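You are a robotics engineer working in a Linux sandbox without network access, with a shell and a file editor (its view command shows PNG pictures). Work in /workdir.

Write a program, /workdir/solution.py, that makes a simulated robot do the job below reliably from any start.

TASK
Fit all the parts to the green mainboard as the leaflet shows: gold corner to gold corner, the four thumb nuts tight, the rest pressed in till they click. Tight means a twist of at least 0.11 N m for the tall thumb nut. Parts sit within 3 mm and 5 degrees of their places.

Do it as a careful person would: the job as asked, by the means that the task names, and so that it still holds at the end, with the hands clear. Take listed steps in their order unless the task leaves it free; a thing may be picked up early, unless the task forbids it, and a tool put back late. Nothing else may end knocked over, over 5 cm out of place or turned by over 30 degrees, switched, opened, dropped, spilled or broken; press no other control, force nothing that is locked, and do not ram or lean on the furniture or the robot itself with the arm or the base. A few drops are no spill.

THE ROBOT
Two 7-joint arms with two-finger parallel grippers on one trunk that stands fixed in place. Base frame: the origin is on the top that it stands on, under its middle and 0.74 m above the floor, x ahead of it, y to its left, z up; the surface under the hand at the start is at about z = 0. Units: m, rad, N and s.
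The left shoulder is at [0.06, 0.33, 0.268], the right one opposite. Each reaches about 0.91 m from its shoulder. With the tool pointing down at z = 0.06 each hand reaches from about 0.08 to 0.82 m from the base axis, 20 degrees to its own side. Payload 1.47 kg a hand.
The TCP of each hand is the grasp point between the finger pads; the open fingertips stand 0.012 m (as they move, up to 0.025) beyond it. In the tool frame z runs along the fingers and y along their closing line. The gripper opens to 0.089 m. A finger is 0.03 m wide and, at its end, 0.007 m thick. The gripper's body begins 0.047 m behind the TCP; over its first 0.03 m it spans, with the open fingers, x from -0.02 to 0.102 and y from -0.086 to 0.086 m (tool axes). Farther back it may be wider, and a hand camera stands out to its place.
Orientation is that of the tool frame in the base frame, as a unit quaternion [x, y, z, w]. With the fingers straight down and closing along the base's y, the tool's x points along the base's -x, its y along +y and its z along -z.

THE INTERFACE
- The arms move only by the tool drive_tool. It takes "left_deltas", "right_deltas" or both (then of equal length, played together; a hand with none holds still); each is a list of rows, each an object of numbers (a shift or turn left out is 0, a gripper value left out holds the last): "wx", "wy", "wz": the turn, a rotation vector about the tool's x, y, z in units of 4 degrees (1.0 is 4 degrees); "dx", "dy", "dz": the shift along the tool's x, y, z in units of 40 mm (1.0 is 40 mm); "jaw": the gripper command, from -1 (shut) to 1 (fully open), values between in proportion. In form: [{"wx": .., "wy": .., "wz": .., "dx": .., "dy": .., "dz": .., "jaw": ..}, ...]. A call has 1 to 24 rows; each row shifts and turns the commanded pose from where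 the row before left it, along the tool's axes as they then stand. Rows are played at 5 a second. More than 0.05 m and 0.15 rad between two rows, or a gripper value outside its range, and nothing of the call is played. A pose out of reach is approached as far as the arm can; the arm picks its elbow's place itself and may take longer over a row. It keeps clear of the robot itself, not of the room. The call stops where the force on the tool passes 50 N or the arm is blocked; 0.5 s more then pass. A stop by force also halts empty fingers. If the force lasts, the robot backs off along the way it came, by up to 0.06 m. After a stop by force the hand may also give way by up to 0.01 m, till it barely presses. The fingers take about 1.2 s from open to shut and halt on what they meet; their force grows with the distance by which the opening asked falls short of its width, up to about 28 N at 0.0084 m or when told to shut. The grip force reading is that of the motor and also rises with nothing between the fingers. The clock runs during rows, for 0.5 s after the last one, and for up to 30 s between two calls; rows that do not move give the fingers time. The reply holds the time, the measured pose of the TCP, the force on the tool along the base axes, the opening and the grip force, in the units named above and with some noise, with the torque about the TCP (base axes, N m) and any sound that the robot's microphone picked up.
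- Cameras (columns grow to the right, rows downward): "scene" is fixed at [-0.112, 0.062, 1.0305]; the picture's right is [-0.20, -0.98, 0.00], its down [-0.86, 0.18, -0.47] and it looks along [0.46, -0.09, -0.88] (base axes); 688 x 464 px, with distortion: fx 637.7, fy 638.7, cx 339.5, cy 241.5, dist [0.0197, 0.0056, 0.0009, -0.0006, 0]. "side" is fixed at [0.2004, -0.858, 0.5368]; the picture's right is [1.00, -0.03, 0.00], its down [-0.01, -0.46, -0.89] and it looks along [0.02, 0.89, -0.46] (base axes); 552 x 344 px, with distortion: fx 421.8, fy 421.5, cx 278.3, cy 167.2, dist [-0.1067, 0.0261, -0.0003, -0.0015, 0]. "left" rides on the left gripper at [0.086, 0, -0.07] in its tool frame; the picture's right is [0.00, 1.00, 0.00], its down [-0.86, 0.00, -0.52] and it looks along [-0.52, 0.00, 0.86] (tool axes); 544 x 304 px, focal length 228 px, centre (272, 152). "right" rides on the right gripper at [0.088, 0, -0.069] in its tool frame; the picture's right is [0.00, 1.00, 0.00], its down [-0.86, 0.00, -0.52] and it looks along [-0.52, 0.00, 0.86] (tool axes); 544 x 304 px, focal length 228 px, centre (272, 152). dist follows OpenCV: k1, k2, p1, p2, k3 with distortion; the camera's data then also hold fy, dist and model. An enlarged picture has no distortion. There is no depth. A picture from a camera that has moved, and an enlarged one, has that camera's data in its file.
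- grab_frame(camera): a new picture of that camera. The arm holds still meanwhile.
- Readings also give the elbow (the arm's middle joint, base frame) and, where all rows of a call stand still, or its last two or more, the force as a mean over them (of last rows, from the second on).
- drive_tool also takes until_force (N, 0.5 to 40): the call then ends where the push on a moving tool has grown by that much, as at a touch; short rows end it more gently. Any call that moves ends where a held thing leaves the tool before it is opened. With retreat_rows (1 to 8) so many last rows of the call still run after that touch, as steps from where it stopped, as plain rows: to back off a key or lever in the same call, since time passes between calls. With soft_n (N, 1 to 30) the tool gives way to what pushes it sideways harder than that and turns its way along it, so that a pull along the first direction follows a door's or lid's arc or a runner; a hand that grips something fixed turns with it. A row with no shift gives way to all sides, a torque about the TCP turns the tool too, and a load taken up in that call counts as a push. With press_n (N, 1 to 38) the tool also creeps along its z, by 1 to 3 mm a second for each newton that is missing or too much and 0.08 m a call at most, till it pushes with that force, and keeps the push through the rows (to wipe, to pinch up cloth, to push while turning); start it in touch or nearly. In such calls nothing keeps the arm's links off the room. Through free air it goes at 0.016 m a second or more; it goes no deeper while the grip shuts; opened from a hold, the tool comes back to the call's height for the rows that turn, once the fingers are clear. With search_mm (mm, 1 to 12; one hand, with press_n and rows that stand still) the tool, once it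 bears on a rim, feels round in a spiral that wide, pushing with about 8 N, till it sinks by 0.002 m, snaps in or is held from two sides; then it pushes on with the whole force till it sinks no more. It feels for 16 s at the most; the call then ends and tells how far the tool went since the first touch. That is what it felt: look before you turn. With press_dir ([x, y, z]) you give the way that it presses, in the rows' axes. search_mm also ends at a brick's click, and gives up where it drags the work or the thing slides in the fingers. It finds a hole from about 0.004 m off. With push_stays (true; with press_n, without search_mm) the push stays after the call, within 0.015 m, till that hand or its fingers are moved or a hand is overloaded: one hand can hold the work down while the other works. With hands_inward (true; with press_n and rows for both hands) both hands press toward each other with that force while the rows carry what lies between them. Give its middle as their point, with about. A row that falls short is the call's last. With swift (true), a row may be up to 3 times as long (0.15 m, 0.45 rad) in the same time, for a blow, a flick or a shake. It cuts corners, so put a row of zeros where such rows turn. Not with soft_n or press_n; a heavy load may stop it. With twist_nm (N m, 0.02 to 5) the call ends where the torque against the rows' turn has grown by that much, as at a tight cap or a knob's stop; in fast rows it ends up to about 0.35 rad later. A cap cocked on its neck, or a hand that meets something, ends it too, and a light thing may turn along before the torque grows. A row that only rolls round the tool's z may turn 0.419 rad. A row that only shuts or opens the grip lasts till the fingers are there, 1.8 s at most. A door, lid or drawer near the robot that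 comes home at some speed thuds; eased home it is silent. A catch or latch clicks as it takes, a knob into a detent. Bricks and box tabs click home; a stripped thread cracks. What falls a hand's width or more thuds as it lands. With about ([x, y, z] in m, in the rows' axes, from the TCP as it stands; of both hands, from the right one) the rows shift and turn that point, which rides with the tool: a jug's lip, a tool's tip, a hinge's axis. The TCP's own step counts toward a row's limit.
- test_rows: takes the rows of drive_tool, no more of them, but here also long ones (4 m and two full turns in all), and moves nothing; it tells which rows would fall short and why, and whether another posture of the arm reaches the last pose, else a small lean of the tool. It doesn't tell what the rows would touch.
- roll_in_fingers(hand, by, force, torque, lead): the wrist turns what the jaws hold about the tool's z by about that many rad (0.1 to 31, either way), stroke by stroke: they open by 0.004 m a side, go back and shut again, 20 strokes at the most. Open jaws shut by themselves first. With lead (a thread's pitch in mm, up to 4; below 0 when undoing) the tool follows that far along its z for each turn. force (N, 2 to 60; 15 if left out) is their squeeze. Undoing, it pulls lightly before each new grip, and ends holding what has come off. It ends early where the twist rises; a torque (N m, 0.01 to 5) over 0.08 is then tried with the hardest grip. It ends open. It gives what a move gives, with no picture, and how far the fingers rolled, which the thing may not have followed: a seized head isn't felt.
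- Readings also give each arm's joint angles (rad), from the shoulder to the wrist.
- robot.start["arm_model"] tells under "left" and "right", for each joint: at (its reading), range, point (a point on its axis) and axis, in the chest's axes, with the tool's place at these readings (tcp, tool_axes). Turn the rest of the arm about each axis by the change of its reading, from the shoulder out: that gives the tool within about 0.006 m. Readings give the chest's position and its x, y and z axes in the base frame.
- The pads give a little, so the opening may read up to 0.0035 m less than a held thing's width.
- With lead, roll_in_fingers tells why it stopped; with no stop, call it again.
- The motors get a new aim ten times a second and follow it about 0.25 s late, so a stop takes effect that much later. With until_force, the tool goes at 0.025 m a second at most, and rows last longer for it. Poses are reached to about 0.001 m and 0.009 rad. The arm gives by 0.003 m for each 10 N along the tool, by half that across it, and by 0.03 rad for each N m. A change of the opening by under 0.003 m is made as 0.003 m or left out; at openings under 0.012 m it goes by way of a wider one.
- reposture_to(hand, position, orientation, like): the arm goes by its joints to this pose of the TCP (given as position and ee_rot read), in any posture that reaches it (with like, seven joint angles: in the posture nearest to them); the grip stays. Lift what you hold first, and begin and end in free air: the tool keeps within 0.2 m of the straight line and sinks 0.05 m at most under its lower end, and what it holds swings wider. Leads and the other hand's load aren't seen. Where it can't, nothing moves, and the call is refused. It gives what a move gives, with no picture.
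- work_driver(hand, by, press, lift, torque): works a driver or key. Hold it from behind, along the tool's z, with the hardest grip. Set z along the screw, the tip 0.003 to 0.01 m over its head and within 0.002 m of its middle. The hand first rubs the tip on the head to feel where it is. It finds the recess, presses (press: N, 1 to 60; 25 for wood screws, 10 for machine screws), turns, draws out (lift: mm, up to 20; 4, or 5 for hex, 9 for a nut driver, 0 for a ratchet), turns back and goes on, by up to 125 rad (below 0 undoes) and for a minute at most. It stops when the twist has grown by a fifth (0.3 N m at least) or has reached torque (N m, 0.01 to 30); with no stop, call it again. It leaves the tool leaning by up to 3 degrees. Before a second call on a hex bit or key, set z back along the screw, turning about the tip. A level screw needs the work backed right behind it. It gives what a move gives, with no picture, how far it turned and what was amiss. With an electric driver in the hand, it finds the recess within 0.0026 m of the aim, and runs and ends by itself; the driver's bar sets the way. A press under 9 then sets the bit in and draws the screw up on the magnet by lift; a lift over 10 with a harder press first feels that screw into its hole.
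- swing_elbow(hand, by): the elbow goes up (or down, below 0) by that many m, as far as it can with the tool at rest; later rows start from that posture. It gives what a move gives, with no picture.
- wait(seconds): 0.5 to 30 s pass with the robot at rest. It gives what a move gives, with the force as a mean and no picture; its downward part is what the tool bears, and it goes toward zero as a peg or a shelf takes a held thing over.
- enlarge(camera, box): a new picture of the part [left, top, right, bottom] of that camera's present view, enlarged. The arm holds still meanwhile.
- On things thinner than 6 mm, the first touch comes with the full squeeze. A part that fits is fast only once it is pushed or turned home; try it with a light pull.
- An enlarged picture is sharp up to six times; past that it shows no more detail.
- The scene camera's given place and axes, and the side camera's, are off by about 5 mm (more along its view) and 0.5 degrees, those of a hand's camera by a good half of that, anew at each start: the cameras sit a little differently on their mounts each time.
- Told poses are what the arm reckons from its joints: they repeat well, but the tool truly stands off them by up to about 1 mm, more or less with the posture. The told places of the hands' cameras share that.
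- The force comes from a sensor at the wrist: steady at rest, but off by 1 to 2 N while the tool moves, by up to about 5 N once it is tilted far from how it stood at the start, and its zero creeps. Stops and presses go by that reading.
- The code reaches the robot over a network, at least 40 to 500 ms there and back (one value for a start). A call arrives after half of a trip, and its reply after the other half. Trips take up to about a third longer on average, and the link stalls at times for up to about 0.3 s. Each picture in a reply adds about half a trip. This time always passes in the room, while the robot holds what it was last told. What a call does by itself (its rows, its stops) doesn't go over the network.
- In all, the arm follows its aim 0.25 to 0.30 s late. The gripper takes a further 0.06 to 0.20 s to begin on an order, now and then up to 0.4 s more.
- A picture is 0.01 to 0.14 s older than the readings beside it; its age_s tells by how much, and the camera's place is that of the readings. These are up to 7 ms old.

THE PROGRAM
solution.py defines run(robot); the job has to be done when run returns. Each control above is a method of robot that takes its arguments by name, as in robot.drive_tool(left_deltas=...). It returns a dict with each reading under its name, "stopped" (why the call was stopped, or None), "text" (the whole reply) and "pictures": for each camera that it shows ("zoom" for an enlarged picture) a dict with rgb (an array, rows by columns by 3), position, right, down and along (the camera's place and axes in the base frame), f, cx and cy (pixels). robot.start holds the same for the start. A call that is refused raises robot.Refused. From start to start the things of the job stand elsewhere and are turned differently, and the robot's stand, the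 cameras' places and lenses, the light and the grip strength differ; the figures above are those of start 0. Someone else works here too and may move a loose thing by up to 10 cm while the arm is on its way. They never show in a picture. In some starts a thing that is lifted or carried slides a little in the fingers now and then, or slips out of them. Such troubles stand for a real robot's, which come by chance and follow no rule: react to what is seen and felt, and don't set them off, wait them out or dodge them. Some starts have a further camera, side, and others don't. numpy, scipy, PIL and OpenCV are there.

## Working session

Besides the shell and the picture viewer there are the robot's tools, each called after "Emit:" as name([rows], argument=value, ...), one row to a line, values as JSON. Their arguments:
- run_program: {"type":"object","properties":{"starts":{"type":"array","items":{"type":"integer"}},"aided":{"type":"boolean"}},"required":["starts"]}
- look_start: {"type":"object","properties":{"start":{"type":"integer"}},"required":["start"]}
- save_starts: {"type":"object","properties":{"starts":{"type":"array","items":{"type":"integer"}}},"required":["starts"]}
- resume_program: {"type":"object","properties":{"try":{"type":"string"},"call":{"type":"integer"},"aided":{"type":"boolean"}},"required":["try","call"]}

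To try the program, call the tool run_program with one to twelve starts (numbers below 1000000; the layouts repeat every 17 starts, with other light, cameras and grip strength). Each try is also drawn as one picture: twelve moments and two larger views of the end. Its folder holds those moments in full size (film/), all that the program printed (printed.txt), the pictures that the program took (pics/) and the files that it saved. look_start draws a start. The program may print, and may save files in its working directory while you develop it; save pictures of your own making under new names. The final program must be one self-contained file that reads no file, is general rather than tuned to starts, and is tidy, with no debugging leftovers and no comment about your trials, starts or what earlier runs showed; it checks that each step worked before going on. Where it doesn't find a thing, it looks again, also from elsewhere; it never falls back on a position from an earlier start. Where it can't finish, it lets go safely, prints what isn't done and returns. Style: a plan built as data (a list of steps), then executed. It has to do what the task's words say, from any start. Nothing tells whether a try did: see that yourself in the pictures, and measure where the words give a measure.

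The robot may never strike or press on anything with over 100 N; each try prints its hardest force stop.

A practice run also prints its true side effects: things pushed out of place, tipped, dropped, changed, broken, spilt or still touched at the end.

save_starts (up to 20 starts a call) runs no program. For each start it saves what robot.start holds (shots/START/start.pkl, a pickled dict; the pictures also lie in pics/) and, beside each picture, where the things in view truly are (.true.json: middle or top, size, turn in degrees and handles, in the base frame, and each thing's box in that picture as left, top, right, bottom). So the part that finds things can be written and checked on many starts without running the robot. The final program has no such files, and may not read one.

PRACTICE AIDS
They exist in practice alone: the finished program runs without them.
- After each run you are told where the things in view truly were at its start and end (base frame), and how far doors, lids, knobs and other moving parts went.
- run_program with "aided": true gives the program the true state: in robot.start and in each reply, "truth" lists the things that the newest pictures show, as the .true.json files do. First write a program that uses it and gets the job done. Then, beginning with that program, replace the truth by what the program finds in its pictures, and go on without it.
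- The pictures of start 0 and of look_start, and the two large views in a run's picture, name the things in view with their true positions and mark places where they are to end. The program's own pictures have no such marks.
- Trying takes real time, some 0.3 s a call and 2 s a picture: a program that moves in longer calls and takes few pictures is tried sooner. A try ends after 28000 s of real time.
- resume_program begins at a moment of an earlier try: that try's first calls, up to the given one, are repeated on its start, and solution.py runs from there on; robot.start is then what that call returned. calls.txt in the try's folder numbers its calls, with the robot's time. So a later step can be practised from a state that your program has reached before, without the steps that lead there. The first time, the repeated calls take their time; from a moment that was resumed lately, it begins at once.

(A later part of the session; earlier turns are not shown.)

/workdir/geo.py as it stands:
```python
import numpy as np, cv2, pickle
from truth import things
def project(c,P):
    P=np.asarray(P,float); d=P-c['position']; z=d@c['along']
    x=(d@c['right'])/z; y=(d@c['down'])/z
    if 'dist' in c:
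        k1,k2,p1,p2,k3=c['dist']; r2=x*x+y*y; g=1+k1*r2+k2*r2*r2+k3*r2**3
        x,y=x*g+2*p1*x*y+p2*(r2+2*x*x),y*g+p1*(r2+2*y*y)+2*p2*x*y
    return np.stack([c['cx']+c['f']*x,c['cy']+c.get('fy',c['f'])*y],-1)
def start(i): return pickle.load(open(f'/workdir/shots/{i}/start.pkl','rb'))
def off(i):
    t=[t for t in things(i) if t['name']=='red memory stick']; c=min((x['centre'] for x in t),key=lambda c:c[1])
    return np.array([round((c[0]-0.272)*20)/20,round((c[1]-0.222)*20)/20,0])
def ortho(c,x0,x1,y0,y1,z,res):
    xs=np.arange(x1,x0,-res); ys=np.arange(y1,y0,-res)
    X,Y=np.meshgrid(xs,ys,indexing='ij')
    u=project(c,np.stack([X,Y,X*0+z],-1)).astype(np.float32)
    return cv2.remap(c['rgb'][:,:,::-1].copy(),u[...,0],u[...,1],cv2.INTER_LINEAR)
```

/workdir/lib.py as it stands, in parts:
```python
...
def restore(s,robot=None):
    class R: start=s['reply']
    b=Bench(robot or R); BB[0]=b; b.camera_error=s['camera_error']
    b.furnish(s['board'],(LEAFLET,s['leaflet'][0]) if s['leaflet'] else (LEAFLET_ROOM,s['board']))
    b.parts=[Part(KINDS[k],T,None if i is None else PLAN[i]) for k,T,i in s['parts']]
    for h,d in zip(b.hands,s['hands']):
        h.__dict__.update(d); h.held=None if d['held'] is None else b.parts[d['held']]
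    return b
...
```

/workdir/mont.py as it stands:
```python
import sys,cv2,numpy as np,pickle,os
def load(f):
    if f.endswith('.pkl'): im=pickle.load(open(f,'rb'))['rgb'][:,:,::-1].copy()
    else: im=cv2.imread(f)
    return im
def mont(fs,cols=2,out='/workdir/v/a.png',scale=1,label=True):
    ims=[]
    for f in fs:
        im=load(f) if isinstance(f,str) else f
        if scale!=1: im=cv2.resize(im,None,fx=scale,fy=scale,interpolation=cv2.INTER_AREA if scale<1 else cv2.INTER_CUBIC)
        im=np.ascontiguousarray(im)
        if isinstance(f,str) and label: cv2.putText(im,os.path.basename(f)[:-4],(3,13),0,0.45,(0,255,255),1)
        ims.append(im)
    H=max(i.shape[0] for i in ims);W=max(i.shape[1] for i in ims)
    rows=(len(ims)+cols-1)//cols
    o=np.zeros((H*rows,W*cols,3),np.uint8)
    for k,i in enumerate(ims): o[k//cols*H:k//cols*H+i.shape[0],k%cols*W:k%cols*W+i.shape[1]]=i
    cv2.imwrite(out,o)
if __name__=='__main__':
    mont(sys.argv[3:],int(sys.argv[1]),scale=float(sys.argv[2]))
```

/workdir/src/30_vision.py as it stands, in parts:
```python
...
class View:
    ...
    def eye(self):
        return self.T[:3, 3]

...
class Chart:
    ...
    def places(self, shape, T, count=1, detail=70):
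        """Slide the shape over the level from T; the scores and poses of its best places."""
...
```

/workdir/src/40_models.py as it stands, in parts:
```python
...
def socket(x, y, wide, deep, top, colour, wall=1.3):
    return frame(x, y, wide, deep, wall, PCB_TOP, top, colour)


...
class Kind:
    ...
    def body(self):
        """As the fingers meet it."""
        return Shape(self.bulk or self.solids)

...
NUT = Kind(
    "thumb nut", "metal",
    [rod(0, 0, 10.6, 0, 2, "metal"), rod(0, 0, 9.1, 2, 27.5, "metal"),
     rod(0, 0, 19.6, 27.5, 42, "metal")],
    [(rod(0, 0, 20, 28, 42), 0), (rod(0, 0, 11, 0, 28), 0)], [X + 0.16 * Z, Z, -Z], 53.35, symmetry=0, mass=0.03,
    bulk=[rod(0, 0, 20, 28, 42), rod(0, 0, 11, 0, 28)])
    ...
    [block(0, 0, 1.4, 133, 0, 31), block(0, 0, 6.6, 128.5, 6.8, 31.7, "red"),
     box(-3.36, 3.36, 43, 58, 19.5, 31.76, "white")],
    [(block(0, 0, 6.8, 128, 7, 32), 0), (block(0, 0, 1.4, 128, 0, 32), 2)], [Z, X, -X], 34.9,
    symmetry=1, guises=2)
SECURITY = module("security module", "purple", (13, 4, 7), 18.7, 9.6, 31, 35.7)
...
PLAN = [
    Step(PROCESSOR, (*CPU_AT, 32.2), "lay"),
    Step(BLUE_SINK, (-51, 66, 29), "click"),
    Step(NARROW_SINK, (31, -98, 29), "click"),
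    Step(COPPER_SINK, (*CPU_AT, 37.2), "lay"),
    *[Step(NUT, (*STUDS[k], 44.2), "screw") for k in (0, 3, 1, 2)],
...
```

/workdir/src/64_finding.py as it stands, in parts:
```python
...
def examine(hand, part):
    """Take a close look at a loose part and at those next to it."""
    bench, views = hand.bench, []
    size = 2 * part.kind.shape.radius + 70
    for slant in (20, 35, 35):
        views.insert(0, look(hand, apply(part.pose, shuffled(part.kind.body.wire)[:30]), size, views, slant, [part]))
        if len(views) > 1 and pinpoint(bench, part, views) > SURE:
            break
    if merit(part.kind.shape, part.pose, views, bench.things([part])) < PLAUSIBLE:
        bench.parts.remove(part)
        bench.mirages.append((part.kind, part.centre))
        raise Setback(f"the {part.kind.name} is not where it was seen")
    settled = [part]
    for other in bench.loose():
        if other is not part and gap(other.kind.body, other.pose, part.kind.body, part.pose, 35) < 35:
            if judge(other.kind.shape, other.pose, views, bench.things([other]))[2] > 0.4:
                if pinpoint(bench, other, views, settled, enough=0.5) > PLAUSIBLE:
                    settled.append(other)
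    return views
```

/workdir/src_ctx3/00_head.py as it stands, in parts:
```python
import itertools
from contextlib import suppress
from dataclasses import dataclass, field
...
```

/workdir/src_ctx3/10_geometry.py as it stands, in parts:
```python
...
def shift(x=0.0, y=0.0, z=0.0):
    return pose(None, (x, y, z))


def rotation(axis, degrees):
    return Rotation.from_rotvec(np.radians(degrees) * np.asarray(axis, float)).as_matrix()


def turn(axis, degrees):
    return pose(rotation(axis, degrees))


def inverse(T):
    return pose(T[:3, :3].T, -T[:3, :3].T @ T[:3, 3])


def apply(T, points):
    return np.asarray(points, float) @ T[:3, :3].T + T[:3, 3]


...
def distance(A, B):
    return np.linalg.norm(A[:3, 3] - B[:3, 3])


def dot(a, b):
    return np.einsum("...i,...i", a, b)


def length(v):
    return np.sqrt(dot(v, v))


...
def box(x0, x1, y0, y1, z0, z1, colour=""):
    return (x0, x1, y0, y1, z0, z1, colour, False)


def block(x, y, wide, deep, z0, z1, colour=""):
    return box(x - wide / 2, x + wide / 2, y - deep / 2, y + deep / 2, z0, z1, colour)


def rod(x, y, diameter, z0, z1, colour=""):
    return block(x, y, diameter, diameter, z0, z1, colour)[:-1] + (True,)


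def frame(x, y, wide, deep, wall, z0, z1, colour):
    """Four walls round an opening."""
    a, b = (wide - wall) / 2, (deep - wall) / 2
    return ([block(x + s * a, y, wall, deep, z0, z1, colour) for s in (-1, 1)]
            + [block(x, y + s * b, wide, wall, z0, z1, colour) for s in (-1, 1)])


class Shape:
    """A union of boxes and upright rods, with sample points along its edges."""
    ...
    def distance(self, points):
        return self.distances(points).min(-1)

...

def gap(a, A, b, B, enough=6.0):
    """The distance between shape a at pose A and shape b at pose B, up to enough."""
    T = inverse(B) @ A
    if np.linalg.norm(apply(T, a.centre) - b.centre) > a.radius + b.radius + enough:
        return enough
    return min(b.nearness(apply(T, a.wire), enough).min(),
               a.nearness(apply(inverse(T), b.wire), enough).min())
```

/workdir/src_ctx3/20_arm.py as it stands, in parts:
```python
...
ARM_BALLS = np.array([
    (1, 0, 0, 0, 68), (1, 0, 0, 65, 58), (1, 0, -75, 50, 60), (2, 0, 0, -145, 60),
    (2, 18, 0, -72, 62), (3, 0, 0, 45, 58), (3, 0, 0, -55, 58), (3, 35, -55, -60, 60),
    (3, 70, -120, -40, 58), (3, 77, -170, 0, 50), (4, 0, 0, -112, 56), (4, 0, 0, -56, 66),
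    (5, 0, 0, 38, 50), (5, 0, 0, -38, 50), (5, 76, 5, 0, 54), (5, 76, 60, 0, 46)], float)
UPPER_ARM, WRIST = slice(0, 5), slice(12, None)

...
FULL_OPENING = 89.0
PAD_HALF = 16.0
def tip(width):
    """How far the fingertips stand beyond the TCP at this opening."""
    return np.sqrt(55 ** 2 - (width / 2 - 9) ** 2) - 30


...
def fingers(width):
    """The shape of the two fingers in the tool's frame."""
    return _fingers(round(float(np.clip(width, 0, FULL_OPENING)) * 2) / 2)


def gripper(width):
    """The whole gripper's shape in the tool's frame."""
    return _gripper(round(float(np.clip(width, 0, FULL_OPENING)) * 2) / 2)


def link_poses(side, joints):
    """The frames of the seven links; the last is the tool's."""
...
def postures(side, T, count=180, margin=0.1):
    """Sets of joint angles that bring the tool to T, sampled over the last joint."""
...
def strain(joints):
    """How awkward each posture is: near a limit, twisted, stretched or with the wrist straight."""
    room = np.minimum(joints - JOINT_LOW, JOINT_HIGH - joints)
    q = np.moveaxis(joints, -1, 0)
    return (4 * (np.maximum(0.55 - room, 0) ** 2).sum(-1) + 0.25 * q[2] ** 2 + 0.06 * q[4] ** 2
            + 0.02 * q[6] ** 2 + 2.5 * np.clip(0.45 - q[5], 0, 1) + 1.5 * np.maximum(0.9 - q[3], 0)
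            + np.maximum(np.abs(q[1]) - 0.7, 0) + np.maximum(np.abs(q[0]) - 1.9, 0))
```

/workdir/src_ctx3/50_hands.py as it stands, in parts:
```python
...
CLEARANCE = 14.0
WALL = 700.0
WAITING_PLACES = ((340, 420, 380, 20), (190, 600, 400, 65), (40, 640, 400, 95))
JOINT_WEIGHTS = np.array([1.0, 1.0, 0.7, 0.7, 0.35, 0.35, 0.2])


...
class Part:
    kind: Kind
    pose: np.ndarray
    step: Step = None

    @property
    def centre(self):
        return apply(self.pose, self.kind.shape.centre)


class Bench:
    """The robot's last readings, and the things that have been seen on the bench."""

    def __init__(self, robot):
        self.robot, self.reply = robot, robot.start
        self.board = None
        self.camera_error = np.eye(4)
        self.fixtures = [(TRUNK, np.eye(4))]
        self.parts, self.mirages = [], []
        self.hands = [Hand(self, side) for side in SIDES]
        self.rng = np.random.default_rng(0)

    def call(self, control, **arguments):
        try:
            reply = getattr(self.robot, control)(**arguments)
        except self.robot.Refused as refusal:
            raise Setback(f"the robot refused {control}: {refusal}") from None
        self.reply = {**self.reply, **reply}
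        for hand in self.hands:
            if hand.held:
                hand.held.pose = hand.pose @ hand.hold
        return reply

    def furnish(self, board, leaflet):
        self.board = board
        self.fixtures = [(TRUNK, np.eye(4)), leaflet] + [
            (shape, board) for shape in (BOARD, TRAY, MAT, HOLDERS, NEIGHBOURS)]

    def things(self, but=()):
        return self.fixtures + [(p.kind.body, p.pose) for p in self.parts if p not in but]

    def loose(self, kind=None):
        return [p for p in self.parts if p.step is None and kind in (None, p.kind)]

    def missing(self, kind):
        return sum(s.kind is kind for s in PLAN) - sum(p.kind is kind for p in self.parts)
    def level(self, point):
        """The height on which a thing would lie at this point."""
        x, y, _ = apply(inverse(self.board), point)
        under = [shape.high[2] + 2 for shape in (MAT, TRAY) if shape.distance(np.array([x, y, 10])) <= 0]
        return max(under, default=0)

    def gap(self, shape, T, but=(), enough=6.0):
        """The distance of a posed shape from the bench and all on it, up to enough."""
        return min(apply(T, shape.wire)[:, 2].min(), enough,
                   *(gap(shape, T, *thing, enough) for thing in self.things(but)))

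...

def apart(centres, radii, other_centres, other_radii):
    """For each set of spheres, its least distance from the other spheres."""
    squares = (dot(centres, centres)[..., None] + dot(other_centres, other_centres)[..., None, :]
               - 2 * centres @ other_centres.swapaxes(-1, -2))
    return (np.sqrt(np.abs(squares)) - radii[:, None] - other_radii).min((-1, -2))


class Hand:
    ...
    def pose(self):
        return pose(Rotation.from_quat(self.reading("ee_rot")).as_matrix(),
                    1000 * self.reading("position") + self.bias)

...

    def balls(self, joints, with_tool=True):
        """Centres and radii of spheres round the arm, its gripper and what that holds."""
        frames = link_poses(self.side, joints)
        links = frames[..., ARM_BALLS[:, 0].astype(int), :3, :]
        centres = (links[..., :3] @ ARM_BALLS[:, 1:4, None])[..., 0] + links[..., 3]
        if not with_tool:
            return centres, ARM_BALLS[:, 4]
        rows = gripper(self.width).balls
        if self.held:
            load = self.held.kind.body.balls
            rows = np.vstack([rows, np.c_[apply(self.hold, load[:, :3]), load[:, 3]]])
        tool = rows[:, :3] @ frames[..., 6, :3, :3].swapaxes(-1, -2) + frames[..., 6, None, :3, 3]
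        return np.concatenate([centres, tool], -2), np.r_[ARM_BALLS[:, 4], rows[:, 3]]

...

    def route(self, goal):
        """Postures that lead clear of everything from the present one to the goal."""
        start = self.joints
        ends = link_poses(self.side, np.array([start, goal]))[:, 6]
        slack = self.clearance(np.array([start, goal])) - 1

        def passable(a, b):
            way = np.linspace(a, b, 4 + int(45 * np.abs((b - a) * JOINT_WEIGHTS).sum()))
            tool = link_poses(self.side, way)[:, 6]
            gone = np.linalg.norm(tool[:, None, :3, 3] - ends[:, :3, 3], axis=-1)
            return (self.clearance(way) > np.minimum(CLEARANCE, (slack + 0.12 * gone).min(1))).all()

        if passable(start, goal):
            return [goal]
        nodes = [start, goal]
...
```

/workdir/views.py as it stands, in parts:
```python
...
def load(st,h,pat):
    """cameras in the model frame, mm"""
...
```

View /workdir/v/a.png

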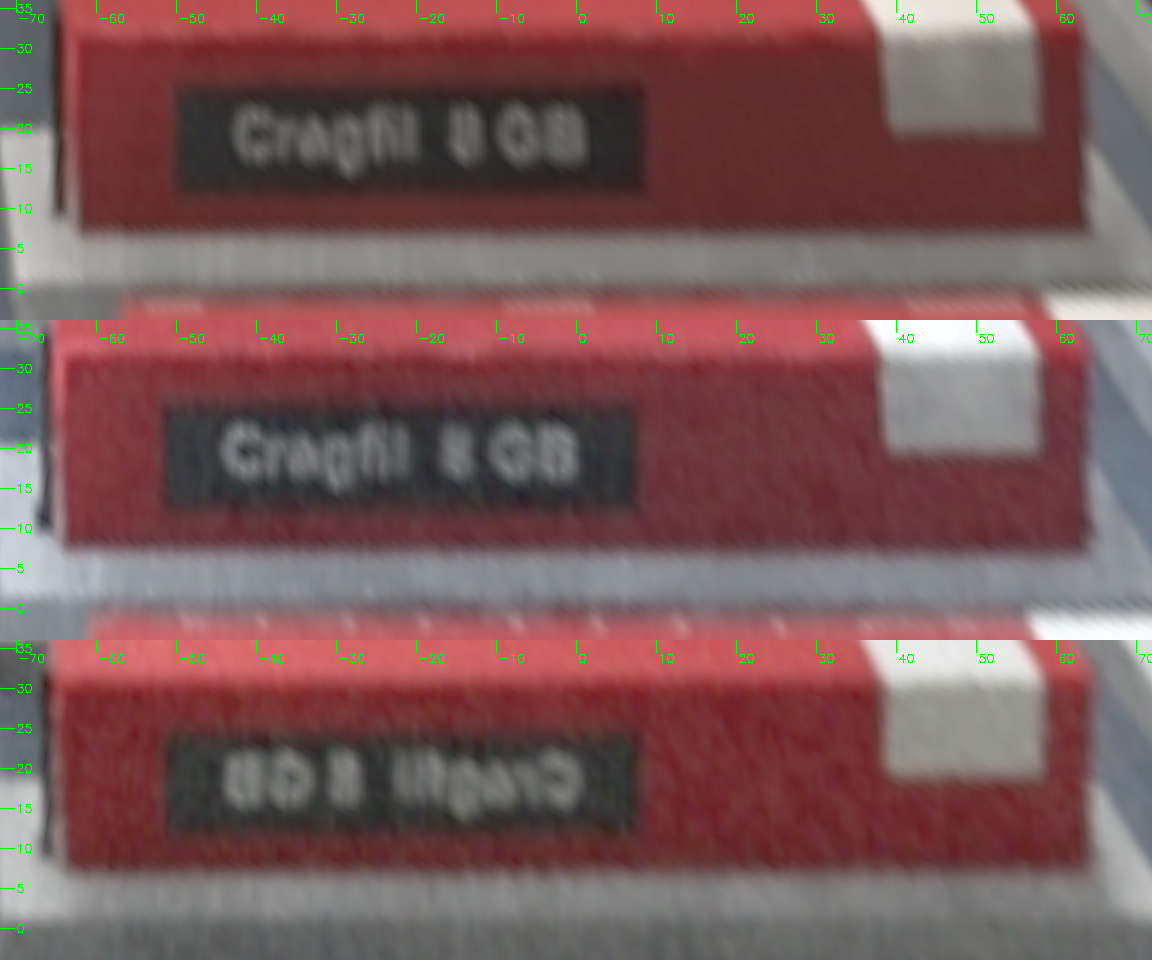

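```bash
cd /workdir && cat > ed.py <<'E'
def sub(f,a,b,n=1):
    import glob
    f=glob.glob(f'/workdir/src/{f}*')[0] if not f.endswith('.py') else f
    s=open(f).read(); assert a in s,(f,a); open(f,'w').write(s.replace(a,b) if n==0 else s.replace(a,b,n))
def between(f,a,b,new):
    import glob
    f=glob.glob(f'/workdir/src/{f}*')[0]
    s=open(f).read(); i=s.index(a); j=s.index(b,i) if b else len(s); open(f,'w').write(s[:i]+new+s[j:])
E
python - <<'E'
from ed import *
sub('40','''     box(-3.36, 3.36, 43, 58, 19.5, 31.76, "white")],''','''     box(-3.35, 3.35, -51.5, 7.6, 12.3, 25), box(-3.36, 3.36, 38.3, 58.3, 19.2, 31.76, "white")],''')
sub('40','[(block(0, 0, 6.8, 128, 7, 32), 0), (block(0, 0, 1.4, 128, 0, 32), 2)], [Z, X, -X], 34.9,\n    symmetry=1, guises=2)','[(block(0, 0, 6.8, 128, 7, 32), 0), (block(0, 0, 1.4, 128, 0, 32), 2)], [Z, X, -X], 34.9,\n    symmetry=1, guises=2, bulk=[block(0, 0, 1.4, 133, 0, 31), block(0, 0, 6.8, 128.5, 6.8, 32)])')
sub('10','''def gap(a, A, b, B, enough=6.0):
    """The distance between shape a at pose A and shape b at pose B, up to enough."""
    T = inverse(B) @ A
    if np.linalg.norm(apply(T, a.centre) - b.centre) > a.radius + b.radius + enough:
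        return enough
    return min(b.nearness(apply(T, a.wire), enough).min(),
               a.nearness(apply(inverse(T), b.wire), enough).min())
''','''def gap(shape, T, things, enough=3.0):
    """The distance of the shape at T from the nearest of the posed shapes, up to enough."""
    for other, P in things:
        M = inverse(P) @ T
        if (length(apply(M, shape.centre) - other.centre) < shape.radius + other.radius + enough
                and other.distance(apply(M, shape.balls[:, :3])).min() < shape.balls[:, 3].max() + 5 + enough):
            enough = min(other.nearness(apply(M, shape.wire), enough).min(),
                         shape.nearness(apply(inverse(M), other.wire), enough).min())
    return enough


def nearness(points, things, enough):
    """Each point's distance from the nearest of the posed shapes, up to enough."""
    result = np.array(np.broadcast_to(enough, points.shape[:-1]), float)
    flat = points.reshape(-1, 3)
    low, high = flat.min(0) - np.max(enough), flat.max(0) + np.max(enough)
    for shape, T in things:
        centre = apply(T, shape.centre)
        if length(centre - np.clip(centre, low, high)) < shape.radius:
            result = shape.nearness(apply(inverse(T), points), result)
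    return result
''')
between('50','    def gap(self','def apart','\n')
s=open('src/50_hands.py').read().replace('default=0)\n\n\ndef apart','default=0)\n\n\ndef apart'); open('src/50_hands.py','w').write(s)
between('50','    def balls(self','    def route(','''    @property
    def tool_balls(self):
        """Spheres round the gripper and what it holds, in the tool's frame."""
        rows = gripper(self.width).balls
        return np.vstack([rows, moved_balls(self.hold, self.held.kind.body)]) if self.held else rows

    @property
    def shoulder(self):
        """The spheres round that part of the arm which stays in place."""
        return tuple(column[:2] for column in self.balls(self.joints, NO_TOOL))

    def balls(self, joints, tool=None):
        """Centres and radii of spheres round the arm and its tool."""
        tool = self.tool_balls if tool is None else tool
        frames = link_poses(self.side, joints)
        links = frames[..., ARM_BALLS[:, 0].astype(int), :3, :]
        centres = (links[..., :3] @ ARM_BALLS[:, 1:4, None])[..., 0] + links[..., 3]
        ends = tool[:, :3] @ frames[..., 6, :3, :3].swapaxes(-1, -2) + frames[..., 6, None, :3, 3]
        return np.concatenate([centres, ends], -2), np.r_[ARM_BALLS[:, 4], tool[:, 3]]

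    def screens(self):
        """The shapes with which the arm and its gripper can stand in a camera's way."""
        links = Shape([rod(x, y, 1.7 * r, z - 0.8 * r, z + 0.8 * r)
                       for (x, y, z), r in zip(*self.balls(self.joints, NO_TOOL))])
        return [(links, np.eye(4)), (gripper(self.width), self.pose)]

    def clearance(self, joints, tool=None, partner=None, floor=0.0):
        """How much room each posture leaves; partner is the other arm's spheres."""
        centres, radii = self.balls(joints, tool)
        points, size = centres[:, FOREARM], radii[FOREARM]
        room = np.minimum.reduce([nearness(points, self.bench.things([self.held]), size + 2 * CLEARANCE),
                                  points[..., 2] - floor, WALL - points[..., 0]])
        return np.minimum.reduce([
            (room - size).min(1), apart(centres, radii, *(partner or self.other.balls(self.other.joints))),
            apart(centres[:, WRIST], radii[WRIST], centres[:, UPPER_ARM], radii[UPPER_ARM])])

    def posture(self, T, near=None, tool=None, partner=None, room=CLEARANCE / 2):
        """The best free posture that puts the tool at T, and its cost; None if there is none."""
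        q = postures(self.side, shift(*-self.bias) @ T, 90, 0.15)
        start = self.joints if near is None else near
        cost = strain(q) + (0.04 if near is None else 6.0) * (((q - start) * JOINT_WEIGHTS) ** 2).sum(1)
        best = np.argsort(cost)[:30:2] if near is None else np.argsort(cost)[:4]
        if not len(best):
            return None
        free = self.clearance(q[best], tool, partner)
        cost = np.where(free > room, cost[best] + np.maximum(1.5 * CLEARANCE - free, 0) / 40, np.inf)
        return (q[best[cost.argmin()]], cost.min()) if cost.min() < 8 else None

    def gate(self, T, joints, way, tool=None, partner=None):
        """The nearest pose from T along the way at which the tool is in free air, and its posture."""
        for reach in range(0, 101, 20):
            P = shift(*reach * way) @ T
            found = self.posture(P, joints, tool, partner, room=5)
            if found:
                return P, found[0]
        return None

''')
sub('50','''def apart(''','''def moved_balls(T, shape):
    return np.c_[apply(T, shape.balls[:, :3]), shape.balls[:, 3]]


def apart(''')
sub('50','''WALL = 700.0
''','''WALL = 700.0
FLOOR = 40.0
NO_TOOL = np.zeros((0, 4))
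''')
sub('20','UPPER_ARM, WRIST = slice(0, 5), slice(12, None)','UPPER_ARM, FOREARM, WRIST = slice(0, 5), slice(3, None), slice(12, None)')
sub('50','''        slack = self.clearance(np.array([start, goal])) - 1
''','''        slack = self.clearance(np.array([start, goal])) - 1
        floor = np.clip(min((c[:, 2] - r).min() for c, r in map(self.balls, (start, goal))) - CLEARANCE, 0, FLOOR)
''')
sub('50','''            return (self.clearance(way) > np.minimum(CLEARANCE, (slack + 0.12 * gone).min(1))).all()''','''            needed = np.minimum(CLEARANCE, (slack + 0.12 * gone).min(1))
            return (self.clearance(way, floor=floor) > needed).all()''')
sub('64','gap(other.kind.body, other.pose, part.kind.body, part.pose, 35) < 35','gap(other.kind.body, other.pose, [(part.kind.body, part.pose)], 35) < 35')
E
cat > src/70_grasps.py <<'E'
# ---------------------------------------------------------------------------
# Choosing how to hold a part
# ---------------------------------------------------------------------------

STANDOFF = 55.0
MOST_LEAN = {"lay": 16, "click": 46, "screw": 46}
HAND_OVER_COST = 3.0


@dataclass(eq=False)
class Approach:
    """Grasps that share one attitude R of the tool, in the part's frame.

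    For each there is the TCP's place, the cost of its weakness, and how far off the part's
    upright axis the pads bear.
    """
    R: np.ndarray
    span: float
    places: np.ndarray
    costs: np.ndarray
    levers: np.ndarray

    def points(self, local):
        """These points of the tool, for each of the grasps."""
        return self.places[:, None] + local @ self.R.T


@dataclass
class Grasp:
    """G is the tool's pose in the part's frame; opening is the jaws' width as they come or go."""
    cost: float
    G: np.ndarray = None
    span: float = 0.0
    opening: float = 0.0
    hand: Hand = None
    joints: np.ndarray = None
    part_pose: np.ndarray = None


def lattice(*ticks):
    return np.stack(np.meshgrid(*ticks), -1).reshape(-1, len(ticks))


def lean(R):
    """The angle of the tool's z from straight down."""
    return np.degrees(np.arccos(np.clip(-R[2, 2], -1, 1)))


def opening_for(span, margin):
    return float(np.clip(span + 2 * margin, 13.0, FULL_OPENING))


@lru_cache(None)
def feelers(width):
    """The points of the fingers that are likeliest to meet something."""
    w, t = width / 2, tip(width)
    return np.vstack([lattice(np.linspace(-PAD_HALF, PAD_HALF, 5), [-w - 7, -w, w, w + 7], [t]),
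                      lattice([-PAD_HALF, PAD_HALF], [-w - 3.5, w + 3.5], t - np.array([8, 18, 30, 41])),
                      lattice([-8, 8], [-w - 13.5, w + 13.5], [t - 8])])


def flat_approaches(kind, solid, axis):
    """The approaches to one pair of faces of a solid, from all round."""
    grip = Shape([solid])
    plane, half = np.delete(np.eye(3), axis, 0), np.delete(grip.half[0], axis)
    span, edge = 2 * grip.half[0, axis], (half < 1) | [grip.round[0], False]
    face = lattice(*([0.0] if is_edge else np.linspace(-h, h, 25) for h, is_edge in zip(half, edge)))
    inside = np.where(edge, 99, half - np.abs(face)).min(1)
    steps = np.clip(half / 5, 1.0, 6.0)
    tips = lattice(*(s * np.arange(-((h + 17) // s), (h + 17) // s + 1) for h, s in zip(half, steps)))
    face, tips = grip.mid[0] + face @ plane, grip.mid[0] + tips @ plane
    t = tip(span)
    pads = lattice(np.linspace(-1, 1, 6) * (PAD_HALF + 1.5), [-span / 2 - 1, span / 2 + 1],
                   t + 1.5 - np.arange(0, 70, 8))
    for angle in np.radians(np.arange(0, 360, 15)):
        z, y = np.cos(angle) * plane[0] + np.sin(angle) * plane[1], np.eye(3)[axis]
        R = np.stack([np.cross(y, z), y, z], 1)
        depth, aside = ((tips @ e)[:, None] - face @ e for e in (z, R[:, 0]))
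        within = np.minimum(np.minimum(depth, 41 - depth), PAD_HALF - np.abs(aside))
        bite = 2 * np.minimum(within, inside).max(1)
        keep = np.flatnonzero((bite > 2.9) & (depth.max(1) < t + 40))
        keep = keep[kind.body.distance((tips[keep] - t * z)[:, None] + pads @ R.T).min(1) > 0.9]
        share = (within[keep] > 0) / (within[keep] > 0).sum(1, keepdims=True)
        middle = share @ face
        spread = np.sqrt(np.abs(share @ dot(face, face) - dot(middle, middle))) + 1
        costs = ((5 / bite[keep]) ** 2 + np.abs(dot(share, aside[keep])) / 60
                 + kind.mass * length(middle - kind.body.centre) / spread)
        if len(keep):
            yield Approach(R, span, tips[keep] - t * z, costs, length(middle[:, :2]))


@lru_cache(None)
def approaches(kind):
    """All the ways to hold a part of this kind."""
    found = []
    for rank, (solid, axis) in enumerate(kind.grips):
        spins = [rotation(Z, a) for a in range(0, 180 if solid[7] else 1, 15)]
        for a, S, flip in itertools.product(flat_approaches(kind, solid, axis), spins, (0, 180)):
            found.append(Approach(S @ a.R @ rotation(Z, flip), a.span, a.places @ S.T,
                                  a.costs + 0.15 * rank, a.levers))
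    return found


def crowding(fixed, loose=3.0):
    """The cost of passing at these gaps by things that are fixed and by things that can yield."""
    cost = 0.4 * np.maximum(2.5 - fixed, 0) ** 2 + 0.25 * np.maximum(2.5 - loose, 0) ** 2
    return np.where((fixed > 0.8) & (loose > -4), cost, np.inf)


class Site:
    """A pose T of a part, and what it costs to have the fingers round the part there."""

    def __init__(self, bench, part, T, margins):
        self.T, self.margins, self.arms = T, margins, {}
        self.fixed = bench.things([part, *bench.loose()])
        self.loose = [(p.kind.body, p.pose) for p in bench.loose() if p is not part]

    def arm(self, hand, G, span):
        """The hand's posture for the grasp G and its cost, if it can come there."""
        key = (hand, *G[:3, :3].round(3).ravel())
        if key not in self.arms:
            T, partner = self.T @ G, hand.other.shoulder
            found = hand.posture(T, tool=NO_TOOL, partner=partner)
            tool = gripper(opening_for(span, self.margins[-1])).balls
            reached = found and hand.gate(T @ shift(z=-STANDOFF), found[0], -T[:3, 2], tool, partner)
            self.arms[key] = found if reached else (None, np.inf)
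        return self.arms[key]

    def rough(self, approach):
        """A quick lower estimate of the cost for each of the approach's grasps."""
        up = self.T[2, :3]
        low = approach.places @ up + self.T[2, 3] + (gripper(approach.span).wire @ approach.R.T @ up).min()
        costs, above = np.full(len(low), np.inf), low > 0.8
        if above.any():
            local = feelers(opening_for(approach.span, self.margins[-1]))
            points = apply(self.T, approach.points(local)[above])
            fixed, loose = (nearness(points, things, 3.0).min(1) for things in (self.fixed, self.loose))
            costs[above] = crowding(np.minimum(fixed, low[above]), loose)
        return costs

    def cost(self, width, T):
        shape = gripper(width)
        fixed = gap(shape, T, self.fixed, min(3.0, apply(T, shape.wire)[:, 2].min()))
        return float(crowding(fixed, gap(shape, T, self.loose))) if fixed > 0.8 else np.inf

    def exact(self, G, span):
        """The cost of the grasp G with the opening that suits it best, and that opening."""
        T, best = self.T @ G, (np.inf, 0.0)
        shut = self.cost(span, T)
        for rank, margin in enumerate(self.margins):
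            opening, cost = opening_for(span, margin), shut
            for back in (0, 15, 40):
                if cost + 0.4 * rank < best[0]:
                    cost = max(cost, self.cost(opening, T @ shift(z=-back)))
            best = min(best, (cost + 0.4 * rank, opening))
        return best


def seats(bench, step):
    """The poses in which the part is in its place."""
    ways = step.kind.symmetry or 12
    return [bench.board @ shift(*step.seat) @ turn(Z, 360 * k / ways) for k in range(ways)]


def seat_sites(bench, part, step):
    return [Site(bench, part, T, (4.5, 2.5)) for T in seats(bench, step)]


def seating_costs(approach, step):
    """What each of the approach's grasps costs for putting the part into its socket."""
    angle = lean(approach.R)
    return approach.levers / 12 + ((angle / 30) ** 2 if angle < MOST_LEAN[step.fastening] else np.inf)


def cheapest(costs, bound, count=5):
    return [i for i in np.argsort(costs)[:count] if costs[i] < bound]


def final_grasps(sites, step, hand):
    """The upright grasps with which the hand can seat the part: the best one for each depth."""
    found = []
    for a in approaches(step.kind):
        if lean(a.R) < 1:
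            G = pose(a.R, a.places[a.costs.argmin()])
            site = min(sites[::1 + len(sites) // 4], key=lambda s: s.arm(hand, G, a.span)[1])
            costs = a.costs + seating_costs(a, step) + site.rough(a) + site.arm(hand, G, a.span)[1] / 2
            depths = a.places[:, 2].round(1)
            for depth in np.unique(depths[costs < costs.min() + 1.5]):
                i = np.where(depths == depth, costs, np.inf).argmin()
                found.append((Grasp(costs[i], pose(a.R, a.places[i]), a.span, opening_for(a.span, 5), hand), site))
    return found


def sharing(first, second):
    """The cost of having two grippers on one part, as the second comes and the first goes."""
    least = 4.0
    for back in (0, 20):
        for a, b in ((first, second), (second, first)):
            if least > 1.5:
                least = gap(gripper(opening_for(a.span, 5)), a.G @ shift(z=-back), [(gripper(b.span), b.G)], least)
    bodies = [moved_balls(g.G, gripper(g.span))[gripper(g.span).balls[:, 2] < -60] for g in (first, second)]
    room = apart(bodies[0][:, :3], bodies[0][:, 3], bodies[1][:, :3], bodies[1][:, 3])
    return 0.25 * (4 - least) ** 2 + max(25 - room, 0) / 20 if least > 1.5 and room > 0 else np.inf


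def plan_direct(part, step, site, sites, order):
    """The best grasp with which one hand can both pick the part up and seat it."""
    best = Grasp(12.0)
    for base, a in order:
        costs = base + a.costs + seating_costs(a, step)
        if costs.min() < best.cost:
            costs = costs + site.rough(a)
        for seat, hand in itertools.product(sites, site.hands):
            if costs.min() >= best.cost:
                break
            G = pose(a.R, a.places[costs.argmin()])
            joints, arm = site.arm(hand, G, a.span)
            if costs.min() + arm / 2 < best.cost:
                arm += seat.arm(hand, G, a.span)[1]
            if costs.min() + arm / 2 < best.cost:
                for i in cheapest(costs + seat.rough(a), best.cost - arm / 2):
                    G = pose(a.R, a.places[i])
                    cost = base + a.costs[i] + seating_costs(a, step)[i] + arm / 2
                    if cost < best.cost:
                        picking, opening = site.exact(G, a.span)
                        cost += picking
                    if cost < best.cost:
                        cost += seat.exact(G, a.span)[0]
                    if cost < best.cost:
                        best = Grasp(cost, G, a.span, opening, hand, joints)
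    return best
E
```

```text
(no output)
```

```bash
cd /workdir && python - <<'E'
from ed import *
sub('00','import itertools\n','import heapq\nimport itertools\n')
between('70','@dataclass(eq=False)\nclass Approach','def lattice','''@dataclass(eq=False)
class Approach:
    """Grasps that share one attitude R of the tool, in the part's frame.

    For each there is the TCP's place, the cost of its weakness, and how far off the part's
    upright axis the pads bear.
    """
    R: np.ndarray
    span: float
    places: np.ndarray
    costs: np.ndarray
    levers: np.ndarray

    def feelers(self, width):
        """For each grasp, the points of the fingers that are likeliest to meet something."""
        return self.places[:, None] + finger_points(width) @ self.R.T


@dataclass
class Grasp:
    """G is the tool's pose in the part's frame.

    For each of the sites that it was chosen for, it has the arm's posture and the opening
    with which the jaws come or go.
    """
    cost: float
    hand: Hand
    G: np.ndarray
    span: float
    sites: list
    joints: list
    openings: list


''')
sub('70','''def feelers(width):
    """The points of the fingers that are likeliest to meet something."""
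''','''def finger_points(width):
''')
between('70','class Site:',None,'''class Site:
    """A pose T of a part, and what it costs to have the fingers round the part there."""

    def __init__(self, bench, part, T, margins, arms):
        self.T, self.margins, self.arms, self.estimates = T, margins, arms, {}
        self.fixed = bench.things([part, *bench.loose()])
        self.loose = [(p.kind.body, p.pose) for p in bench.loose() if p is not part]

    def arm(self, hand, approach):
        """The hand's posture for the approach and its cost, if it can come there."""
        T = self.T @ pose(approach.R, approach.places[approach.costs.argmin()])
        key = (hand, *(T[:3, :3] + 0.00123).round(2).ravel())
        if key not in self.arms:
            found = hand.posture(T, tool=NO_TOOL, partner=hand.other.shoulder)
            tool = gripper(opening_for(approach.span, self.margins[0])).balls
            reached = found and hand.gate(T @ shift(z=-STANDOFF), found[0], -T[:3, 2], tool, hand.other.shoulder)
            self.arms[key] = (found[0], found[1] / 2) if reached else (None, np.inf)
        return self.arms[key]

    def rough(self, approach):
        """A quick estimate of the cost for each of the approach's grasps."""
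        if approach not in self.estimates:
            up = self.T[2, :3]
            low = self.T[2, 3] + approach.places @ up + (gripper(approach.span).wire @ (up @ approach.R)).min()
            self.estimates[approach] = costs = crowding(low)
            above = np.isfinite(costs)
            if above.any():
                points = apply(self.T, approach.feelers(opening_for(approach.span, self.margins[-1]))[above])
                costs[above] += crowding(*(nearness(points, things, 3.0).min(1) for things in (self.fixed, self.loose)))
        return self.estimates[approach]

    def cost(self, width, T):
        fixed = gap(gripper(width), T, self.fixed)
        return float(crowding(fixed, gap(gripper(width), T, self.loose) if fixed > 0 else 0))

    def exact(self, G, span):
        """The cost of the grasp G with the opening that suits it best, and that opening."""
        T, best = self.T @ G, (np.inf, 0.0)
        shut = self.cost(span, T)
        for rank, margin in enumerate(self.margins):
            opening, cost = opening_for(span, margin), shut
            for back in (0, 15, 40):
                if cost + 0.4 * rank < best[0]:
                    cost = max(cost, self.cost(opening, T @ shift(z=-back)))
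            best = min(best, (cost + 0.4 * rank, opening))
        return best


class Sharing:
    """What it costs to have the fingers round a part that the other hand holds too, by G."""

    def __init__(self, G, span):
        self.G, self.span = G, span

    def arm(self, hand, approach):
        """The cost of the two grippers' bodies being close."""
        G = pose(approach.R, approach.places[approach.costs.argmin()])
        own, other = (moved_balls(T, gripper(20))[gripper(20).balls[:, 2] < -60] for T in (G, self.G))
        room = apart(own[:, :3], own[:, 3], other[:, :3], other[:, 3])
        return None, max(30 - room, 0) / 20 if room > 0 else np.inf

    def rough(self, approach):
        return crowding(np.minimum(*(
            nearness(approach.feelers(approach.span + own), [(fingers(self.span + 10 - own), self.G)], 4.0).min(1)
            for own in (0, 10))) - 1)

    def exact(self, G, span):
        least = 4.0
        for back, (A, a, B, b) in itertools.product((0, 20), ((G, span, self.G, self.span), (self.G, self.span, G, span))):
            if least > 1:
                least = gap(gripper(opening_for(a, 5)), A @ shift(z=-back), [(gripper(b), B)], least)
        return float(crowding(least - 1)), opening_for(span, 5)


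def best_first(options):
    """Pursue the options, always the cheapest so far.

    An option yields ever higher bounds on its cost, and at last a grasp. So does this.
    """
    heap = [(0.0, n, option) for n, option in enumerate(options)]
    while heap:
        cost, n, option = heapq.heappop(heap)
        if isinstance(option, Grasp):
            yield option
            return
        yield cost
        outcome = next(option, np.inf)
        if isinstance(outcome, Grasp):
            heapq.heappush(heap, (outcome.cost, n, outcome))
        elif outcome < np.inf:
            heapq.heappush(heap, (max(cost, outcome), n, option))


def choose(options, limit=16.0):
    """The cheapest grasp that the options lead to, or None."""
    for outcome in best_first(options):
        if isinstance(outcome, Grasp):
            return outcome
        if outcome > limit:
            break
    return None


def grasping(hand, approach, costs, sites):
    """The option of using one of the approach's grasps at all of these sites."""
    yield costs.min()
    for site in sites:
        costs = costs + site.arm(hand, approach)[1]
        yield costs.min()
        costs = costs + site.rough(approach)
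        yield costs.min()

    def in_full(i):
        G, cost, openings = pose(approach.R, approach.places[i]), costs[i], []
        for site in sites:
            yield cost
            extra, opening = site.exact(G, approach.span)
            cost, openings = cost + extra, openings + [opening]
        yield cost
        yield Grasp(cost, hand, G, approach.span, sites, [site.arm(hand, approach)[0] for site in sites], openings)

    yield from best_first(in_full(i) for i in np.argsort(costs)[:6])


def seats(bench, step):
    """The poses in which the part is in its place."""
    ways = step.kind.symmetry or 12
    return [bench.board @ shift(*step.seat) @ turn(Z, 360 * k / ways) for k in range(ways)]


def seat_sites(bench, part, step):
    arms = {}
    return [Site(bench, part, T, (4.5, 2.5), arms) for T in seats(bench, step)]


def seating_costs(approach, step, leeway=0):
    """What each of the approach's grasps costs for putting the part into its socket."""
    angle = lean(approach.R)
    return approach.costs + approach.levers / 12 + (
        (angle / 30) ** 2 if angle < MOST_LEAN[step.fastening] + leeway else np.inf)


def upright_grasps(hand, step, sites):
    """For each depth, the best upright grasps with which the hand can seat the part, and their costs."""
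    for a in approaches(step.kind):
        if lean(a.R) < 1:
            site = min(sites, key=lambda s: s.arm(hand, a)[1])
            costs = seating_costs(a, step) + site.rough(a) + site.arm(hand, a)[1]
            depths = a.places[:, 2].round(1)
            for depth in np.unique(depths[costs < costs.min() + 2])[::-2]:
                i = np.where(depths == depth, costs, np.inf).argmin()
                yield costs[i], Sharing(pose(a.R, a.places[i]), a.span)


def plan_pick(bench, part, step, whim):
    """The best grasp for picking the part up, so that one hand or the other can then seat it.

    Whim is how far chance has a say, so that what has failed is not just done again.
    """
    site, sites = Site(bench, part, part.pose, (6.0, 3.5), {}), seat_sites(bench, part, step)
    takers = lru_cache(None)(lambda hand: list(upright_grasps(hand.other, step, sites)))

    def passing(hand, a, costs):
        yield (costs + site.rough(a)).min() + site.arm(hand, a)[1]
        yield from best_first(grasping(hand, a, costs + cost, [site, sharing]) for cost, sharing in takers(hand)
                              if abs(a.R[:, 1] @ sharing.G[:3, 1]) % 0.999 < 0.01)

    def picking(a):
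        base = 0.8 * (lean(part.pose[:3, :3] @ a.R) / 45) ** 2 + whim * bench.rng.random()
        direct, indirect = base + seating_costs(a, step), base + a.costs + HAND_OVER_COST
        least = np.minimum(direct, indirect)
        yield least.min()
        yield (least + site.rough(a)).min()
        yield from best_first([grasping(hand, a, direct, [site, seat]) for hand in bench.hands for seat in sites]
                              + [passing(hand, a, indirect) for hand in bench.hands])

    return choose(picking(a) for a in approaches(part.kind) if lean(part.pose[:3, :3] @ a.R) < 76)


def plan_seating(hand, step):
    """How the hand can seat its part as it holds it now, if it can."""
    G = inverse(hand.hold)
    held = Approach(G[:3, :3], hand.span, G[None, :3, 3], np.zeros(1), np.zeros(1))
    return choose(grasping(hand, held, seating_costs(held, step, 8), [site])
                  for site in seat_sites(hand.bench, hand.held, step))


def plan_taking(giver, step):
    """The best grasp with which the other hand can take the part over and seat it."""
    sharing, sites = Sharing(inverse(giver.hold), giver.span), seat_sites(giver.bench, giver.held, step)
    return choose(grasping(giver.other, a, seating_costs(a, step), [sharing, site])
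                  for a in approaches(step.kind) if lean(a.R) < MOST_LEAN[step.fastening] for site in sites)
''')
sub('70','cost = 0.4 * np.maximum(2.5 - fixed, 0) ** 2 + 0.25 * np.maximum(2.5 - loose, 0) ** 2','cost = 0.25 * np.maximum(2.5 - fixed, 0) ** 2 + 0.15 * np.maximum(2.5 - loose, 0) ** 2')
E
cat > t_plan.py <<'E'
"""dry planning on captured end states"""
exec(open('lib.py').read())
def one(d):
    s=pickle.load(open(glob.glob(d+'/*_end.pkl')[0],'rb')); b=restore(s); out=[]
    for step in PLAN:
        t=time.time(); c=b.loose(step.kind)
        if not c: continue
        if len(sys.argv)>2 and not step.kind.name.startswith(tuple(sys.argv[2:])): c[0].step=step; c[0].pose=seats(b,step)[0]; continue
        gs=[(plan_pick(b,p,step,0),p) for p in (c if step.kind is NUT else c[:1])]; g,p=min(gs,key=lambda x:x[0].cost if x[0] else 99)
        m=f'{int(d.split("start")[1])%17:2} {step.kind.name[:6]} {time.time()-t:.1f}s '
        if g:
            ho=isinstance(g.sites[1],Sharing); m+=f'c{g.cost:.1f} {g.hand.side[0]} {"HO" if ho else "  "} tilt{lean(p.pose[:3,:3]@g.G[:3,:3]):.0f}/{lean(g.G):.0f} w{g.span:.0f}/{g.openings[0]:.0f} tip{apply(g.G,[0,0,tip(g.span)]).round(0)}'
            if ho:
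                h=g.hand; h.held,h.hold,h.span=p,inverse(g.G),g.span; t=time.time(); k=plan_taking(h,step); h.held=None
                m+=f' -> c{k.cost:.1f} {lean(k.G):.0f} w{k.span:.0f} tip{apply(k.G,[0,0,tip(k.span)]).round(0)} {time.time()-t:.1f}s' if k else ' NO TAKER'
        else: m+='NONE'
        out.append(m); p.step=step; p.pose=seats(b,step)[0]
    return out
if __name__=='__main__':
    from multiprocessing import Pool
    for r in Pool(2).map(one,sorted(glob.glob(sys.argv[1])),1): print('\n'.join(r))
E
time python t_plan.py 'runs/014*4[25]'
```

```text
 8 proces 1.1s c2.4 r    tilt16/15 w38/50 tip[8. 0. 4.]
 8 blue h 0.6s c0.5 l    tilt1/0 w30/42 tip[0. 0. 8.]
 8 narrow 1.6s c4.6 r HO tilt15/105 w58/70 tip[0. 1. 9.] -> c0.2 0 w12 tip[0. 0. 7.] 0.1s
 8 copper 0.5s c1.2 l    tilt11/15 w75/87 tip[-5.  0. 16.]
 8 thumb  12.6s c3.7 l    tilt62/30 w20/32 tip[ 8. -0. 22.]
 8 thumb  14.2s c3.7 l    tilt35/45 w20/32 tip[ 4.  1. 24.]
 8 thumb  13.0s c5.4 r HO tilt21/75 w11/23 tip[ 1. -1.  8.] -> c0.5 0 w20 tip[-4.  4. 31.] 2.3s
 8 thumb  5.2s c7.3 l HO tilt55/135 w11/23 tip[ 7.  2. 20.] -> c0.4 0 w20 tip[-6. -2. 28.] 1.8s
 8 memory 1.3s c0.8 r    tilt2/0 w7/14 tip[ 0.  0. 17.]
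 8 memory 0.4s c1.8 r    tilt2/0 w7/19 tip[ 0.  0. 27.]
 8 memory 0.4s c1.7 r    tilt1/0 w7/19 tip[ 0.  0. 27.]
 8 memory 0.4s c1.8 r    tilt2/0 w7/19 tip[ 0.  0. 27.]
 8 securi 2.2s NONE
 8 licenc 0.7s c0.3 r    tilt2/0 w9/21 tip[ 0.  0. 18.]
 8 beeper 4.8s c0.7 r    tilt0/0 w16/28 tip[ 1.  1. 10.]
 8 boot m 0.5s c0.1 l    tilt3/0 w9/21 tip[ 0.  0. 13.]
 8 graphi 0.6s c0.6 l    tilt0/0 w15/27 tip[ 2.  0. 29.]
 8 networ 2.1s c7.7 l HO tilt18/90 w44/56 tip[-39.   2.  29.] NO TAKER
11 proces 1.0s c2.7 l    tilt14/15 w38/45 tip[ 0. -8.  4.]
11 blue h 0.5s c0.5 l    tilt6/0 w40/52 tip[0. 0. 8.]
11 narrow 1.8s c4.2 l HO tilt16/105 w58/70 tip[0. 0. 9.] -> c0.2 0 w12 tip[0. 0. 7.] 0.1s
11 copper 0.4s c0.3 l    tilt0/0 w50/62 tip[0. 0. 3.]
11 thumb  6.7s c3.2 r    tilt52/30 w20/32 tip[ 8. -0. 24.]
11 thumb  5.8s c3.8 l HO tilt2/90 w11/23 tip[-6.  3.  3.] -> c0.3 0 w20 tip[ 0.  0. 25.] 1.7s
11 thumb  4.1s c4.3 l    tilt36/45 w20/32 tip[ 3. -2. 27.]
11 thumb  2.6s NONE
11 memory 0.7s c1.2 l    tilt15/15 w7/19 tip[ 0. -6. 24.]
11 memory 0.4s c2.2 r    tilt8/0 w7/19 tip[ 0.  0. 27.]
11 memory 0.4s c1.9 r    tilt1/0 w7/19 tip[ 0.  0. 27.]
11 memory 0.4s c1.9 r    tilt1/0 w7/19 tip[ 0.  0. 27.]
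11 securi 4.0s c5.5 l HO tilt2/90 w19/26 tip[0. 0. 2.] -> c0.5 0 w10 tip[ 0.  0. 21.] 0.2s
11 licenc 0.7s c0.2 r    tilt1/0 w9/21 tip[ 0.  0. 14.]
11 beeper 5.1s c5.5 l    tilt63/30 w16/28 tip[ 9. -2. 10.]
11 boot m 0.7s c0.2 l    tilt3/0 w9/21 tip[ 0.  0. 10.]
11 graphi 1.1s c4.6 l HO tilt11/90 w62/74 tip[36. -6. 31.] -> c0.8 0 w15 tip[ 2.  0. 29.] 0.1s
11 networ 9.0s c6.2 l HO tilt43/90 w44/51 tip[-23.   3.  29.] -> c0.7 15 w10 tip[ 2.  0. 26.] 0.2s
real	1m7.656s
user	1m52.341s
sys	0m1.952s
```

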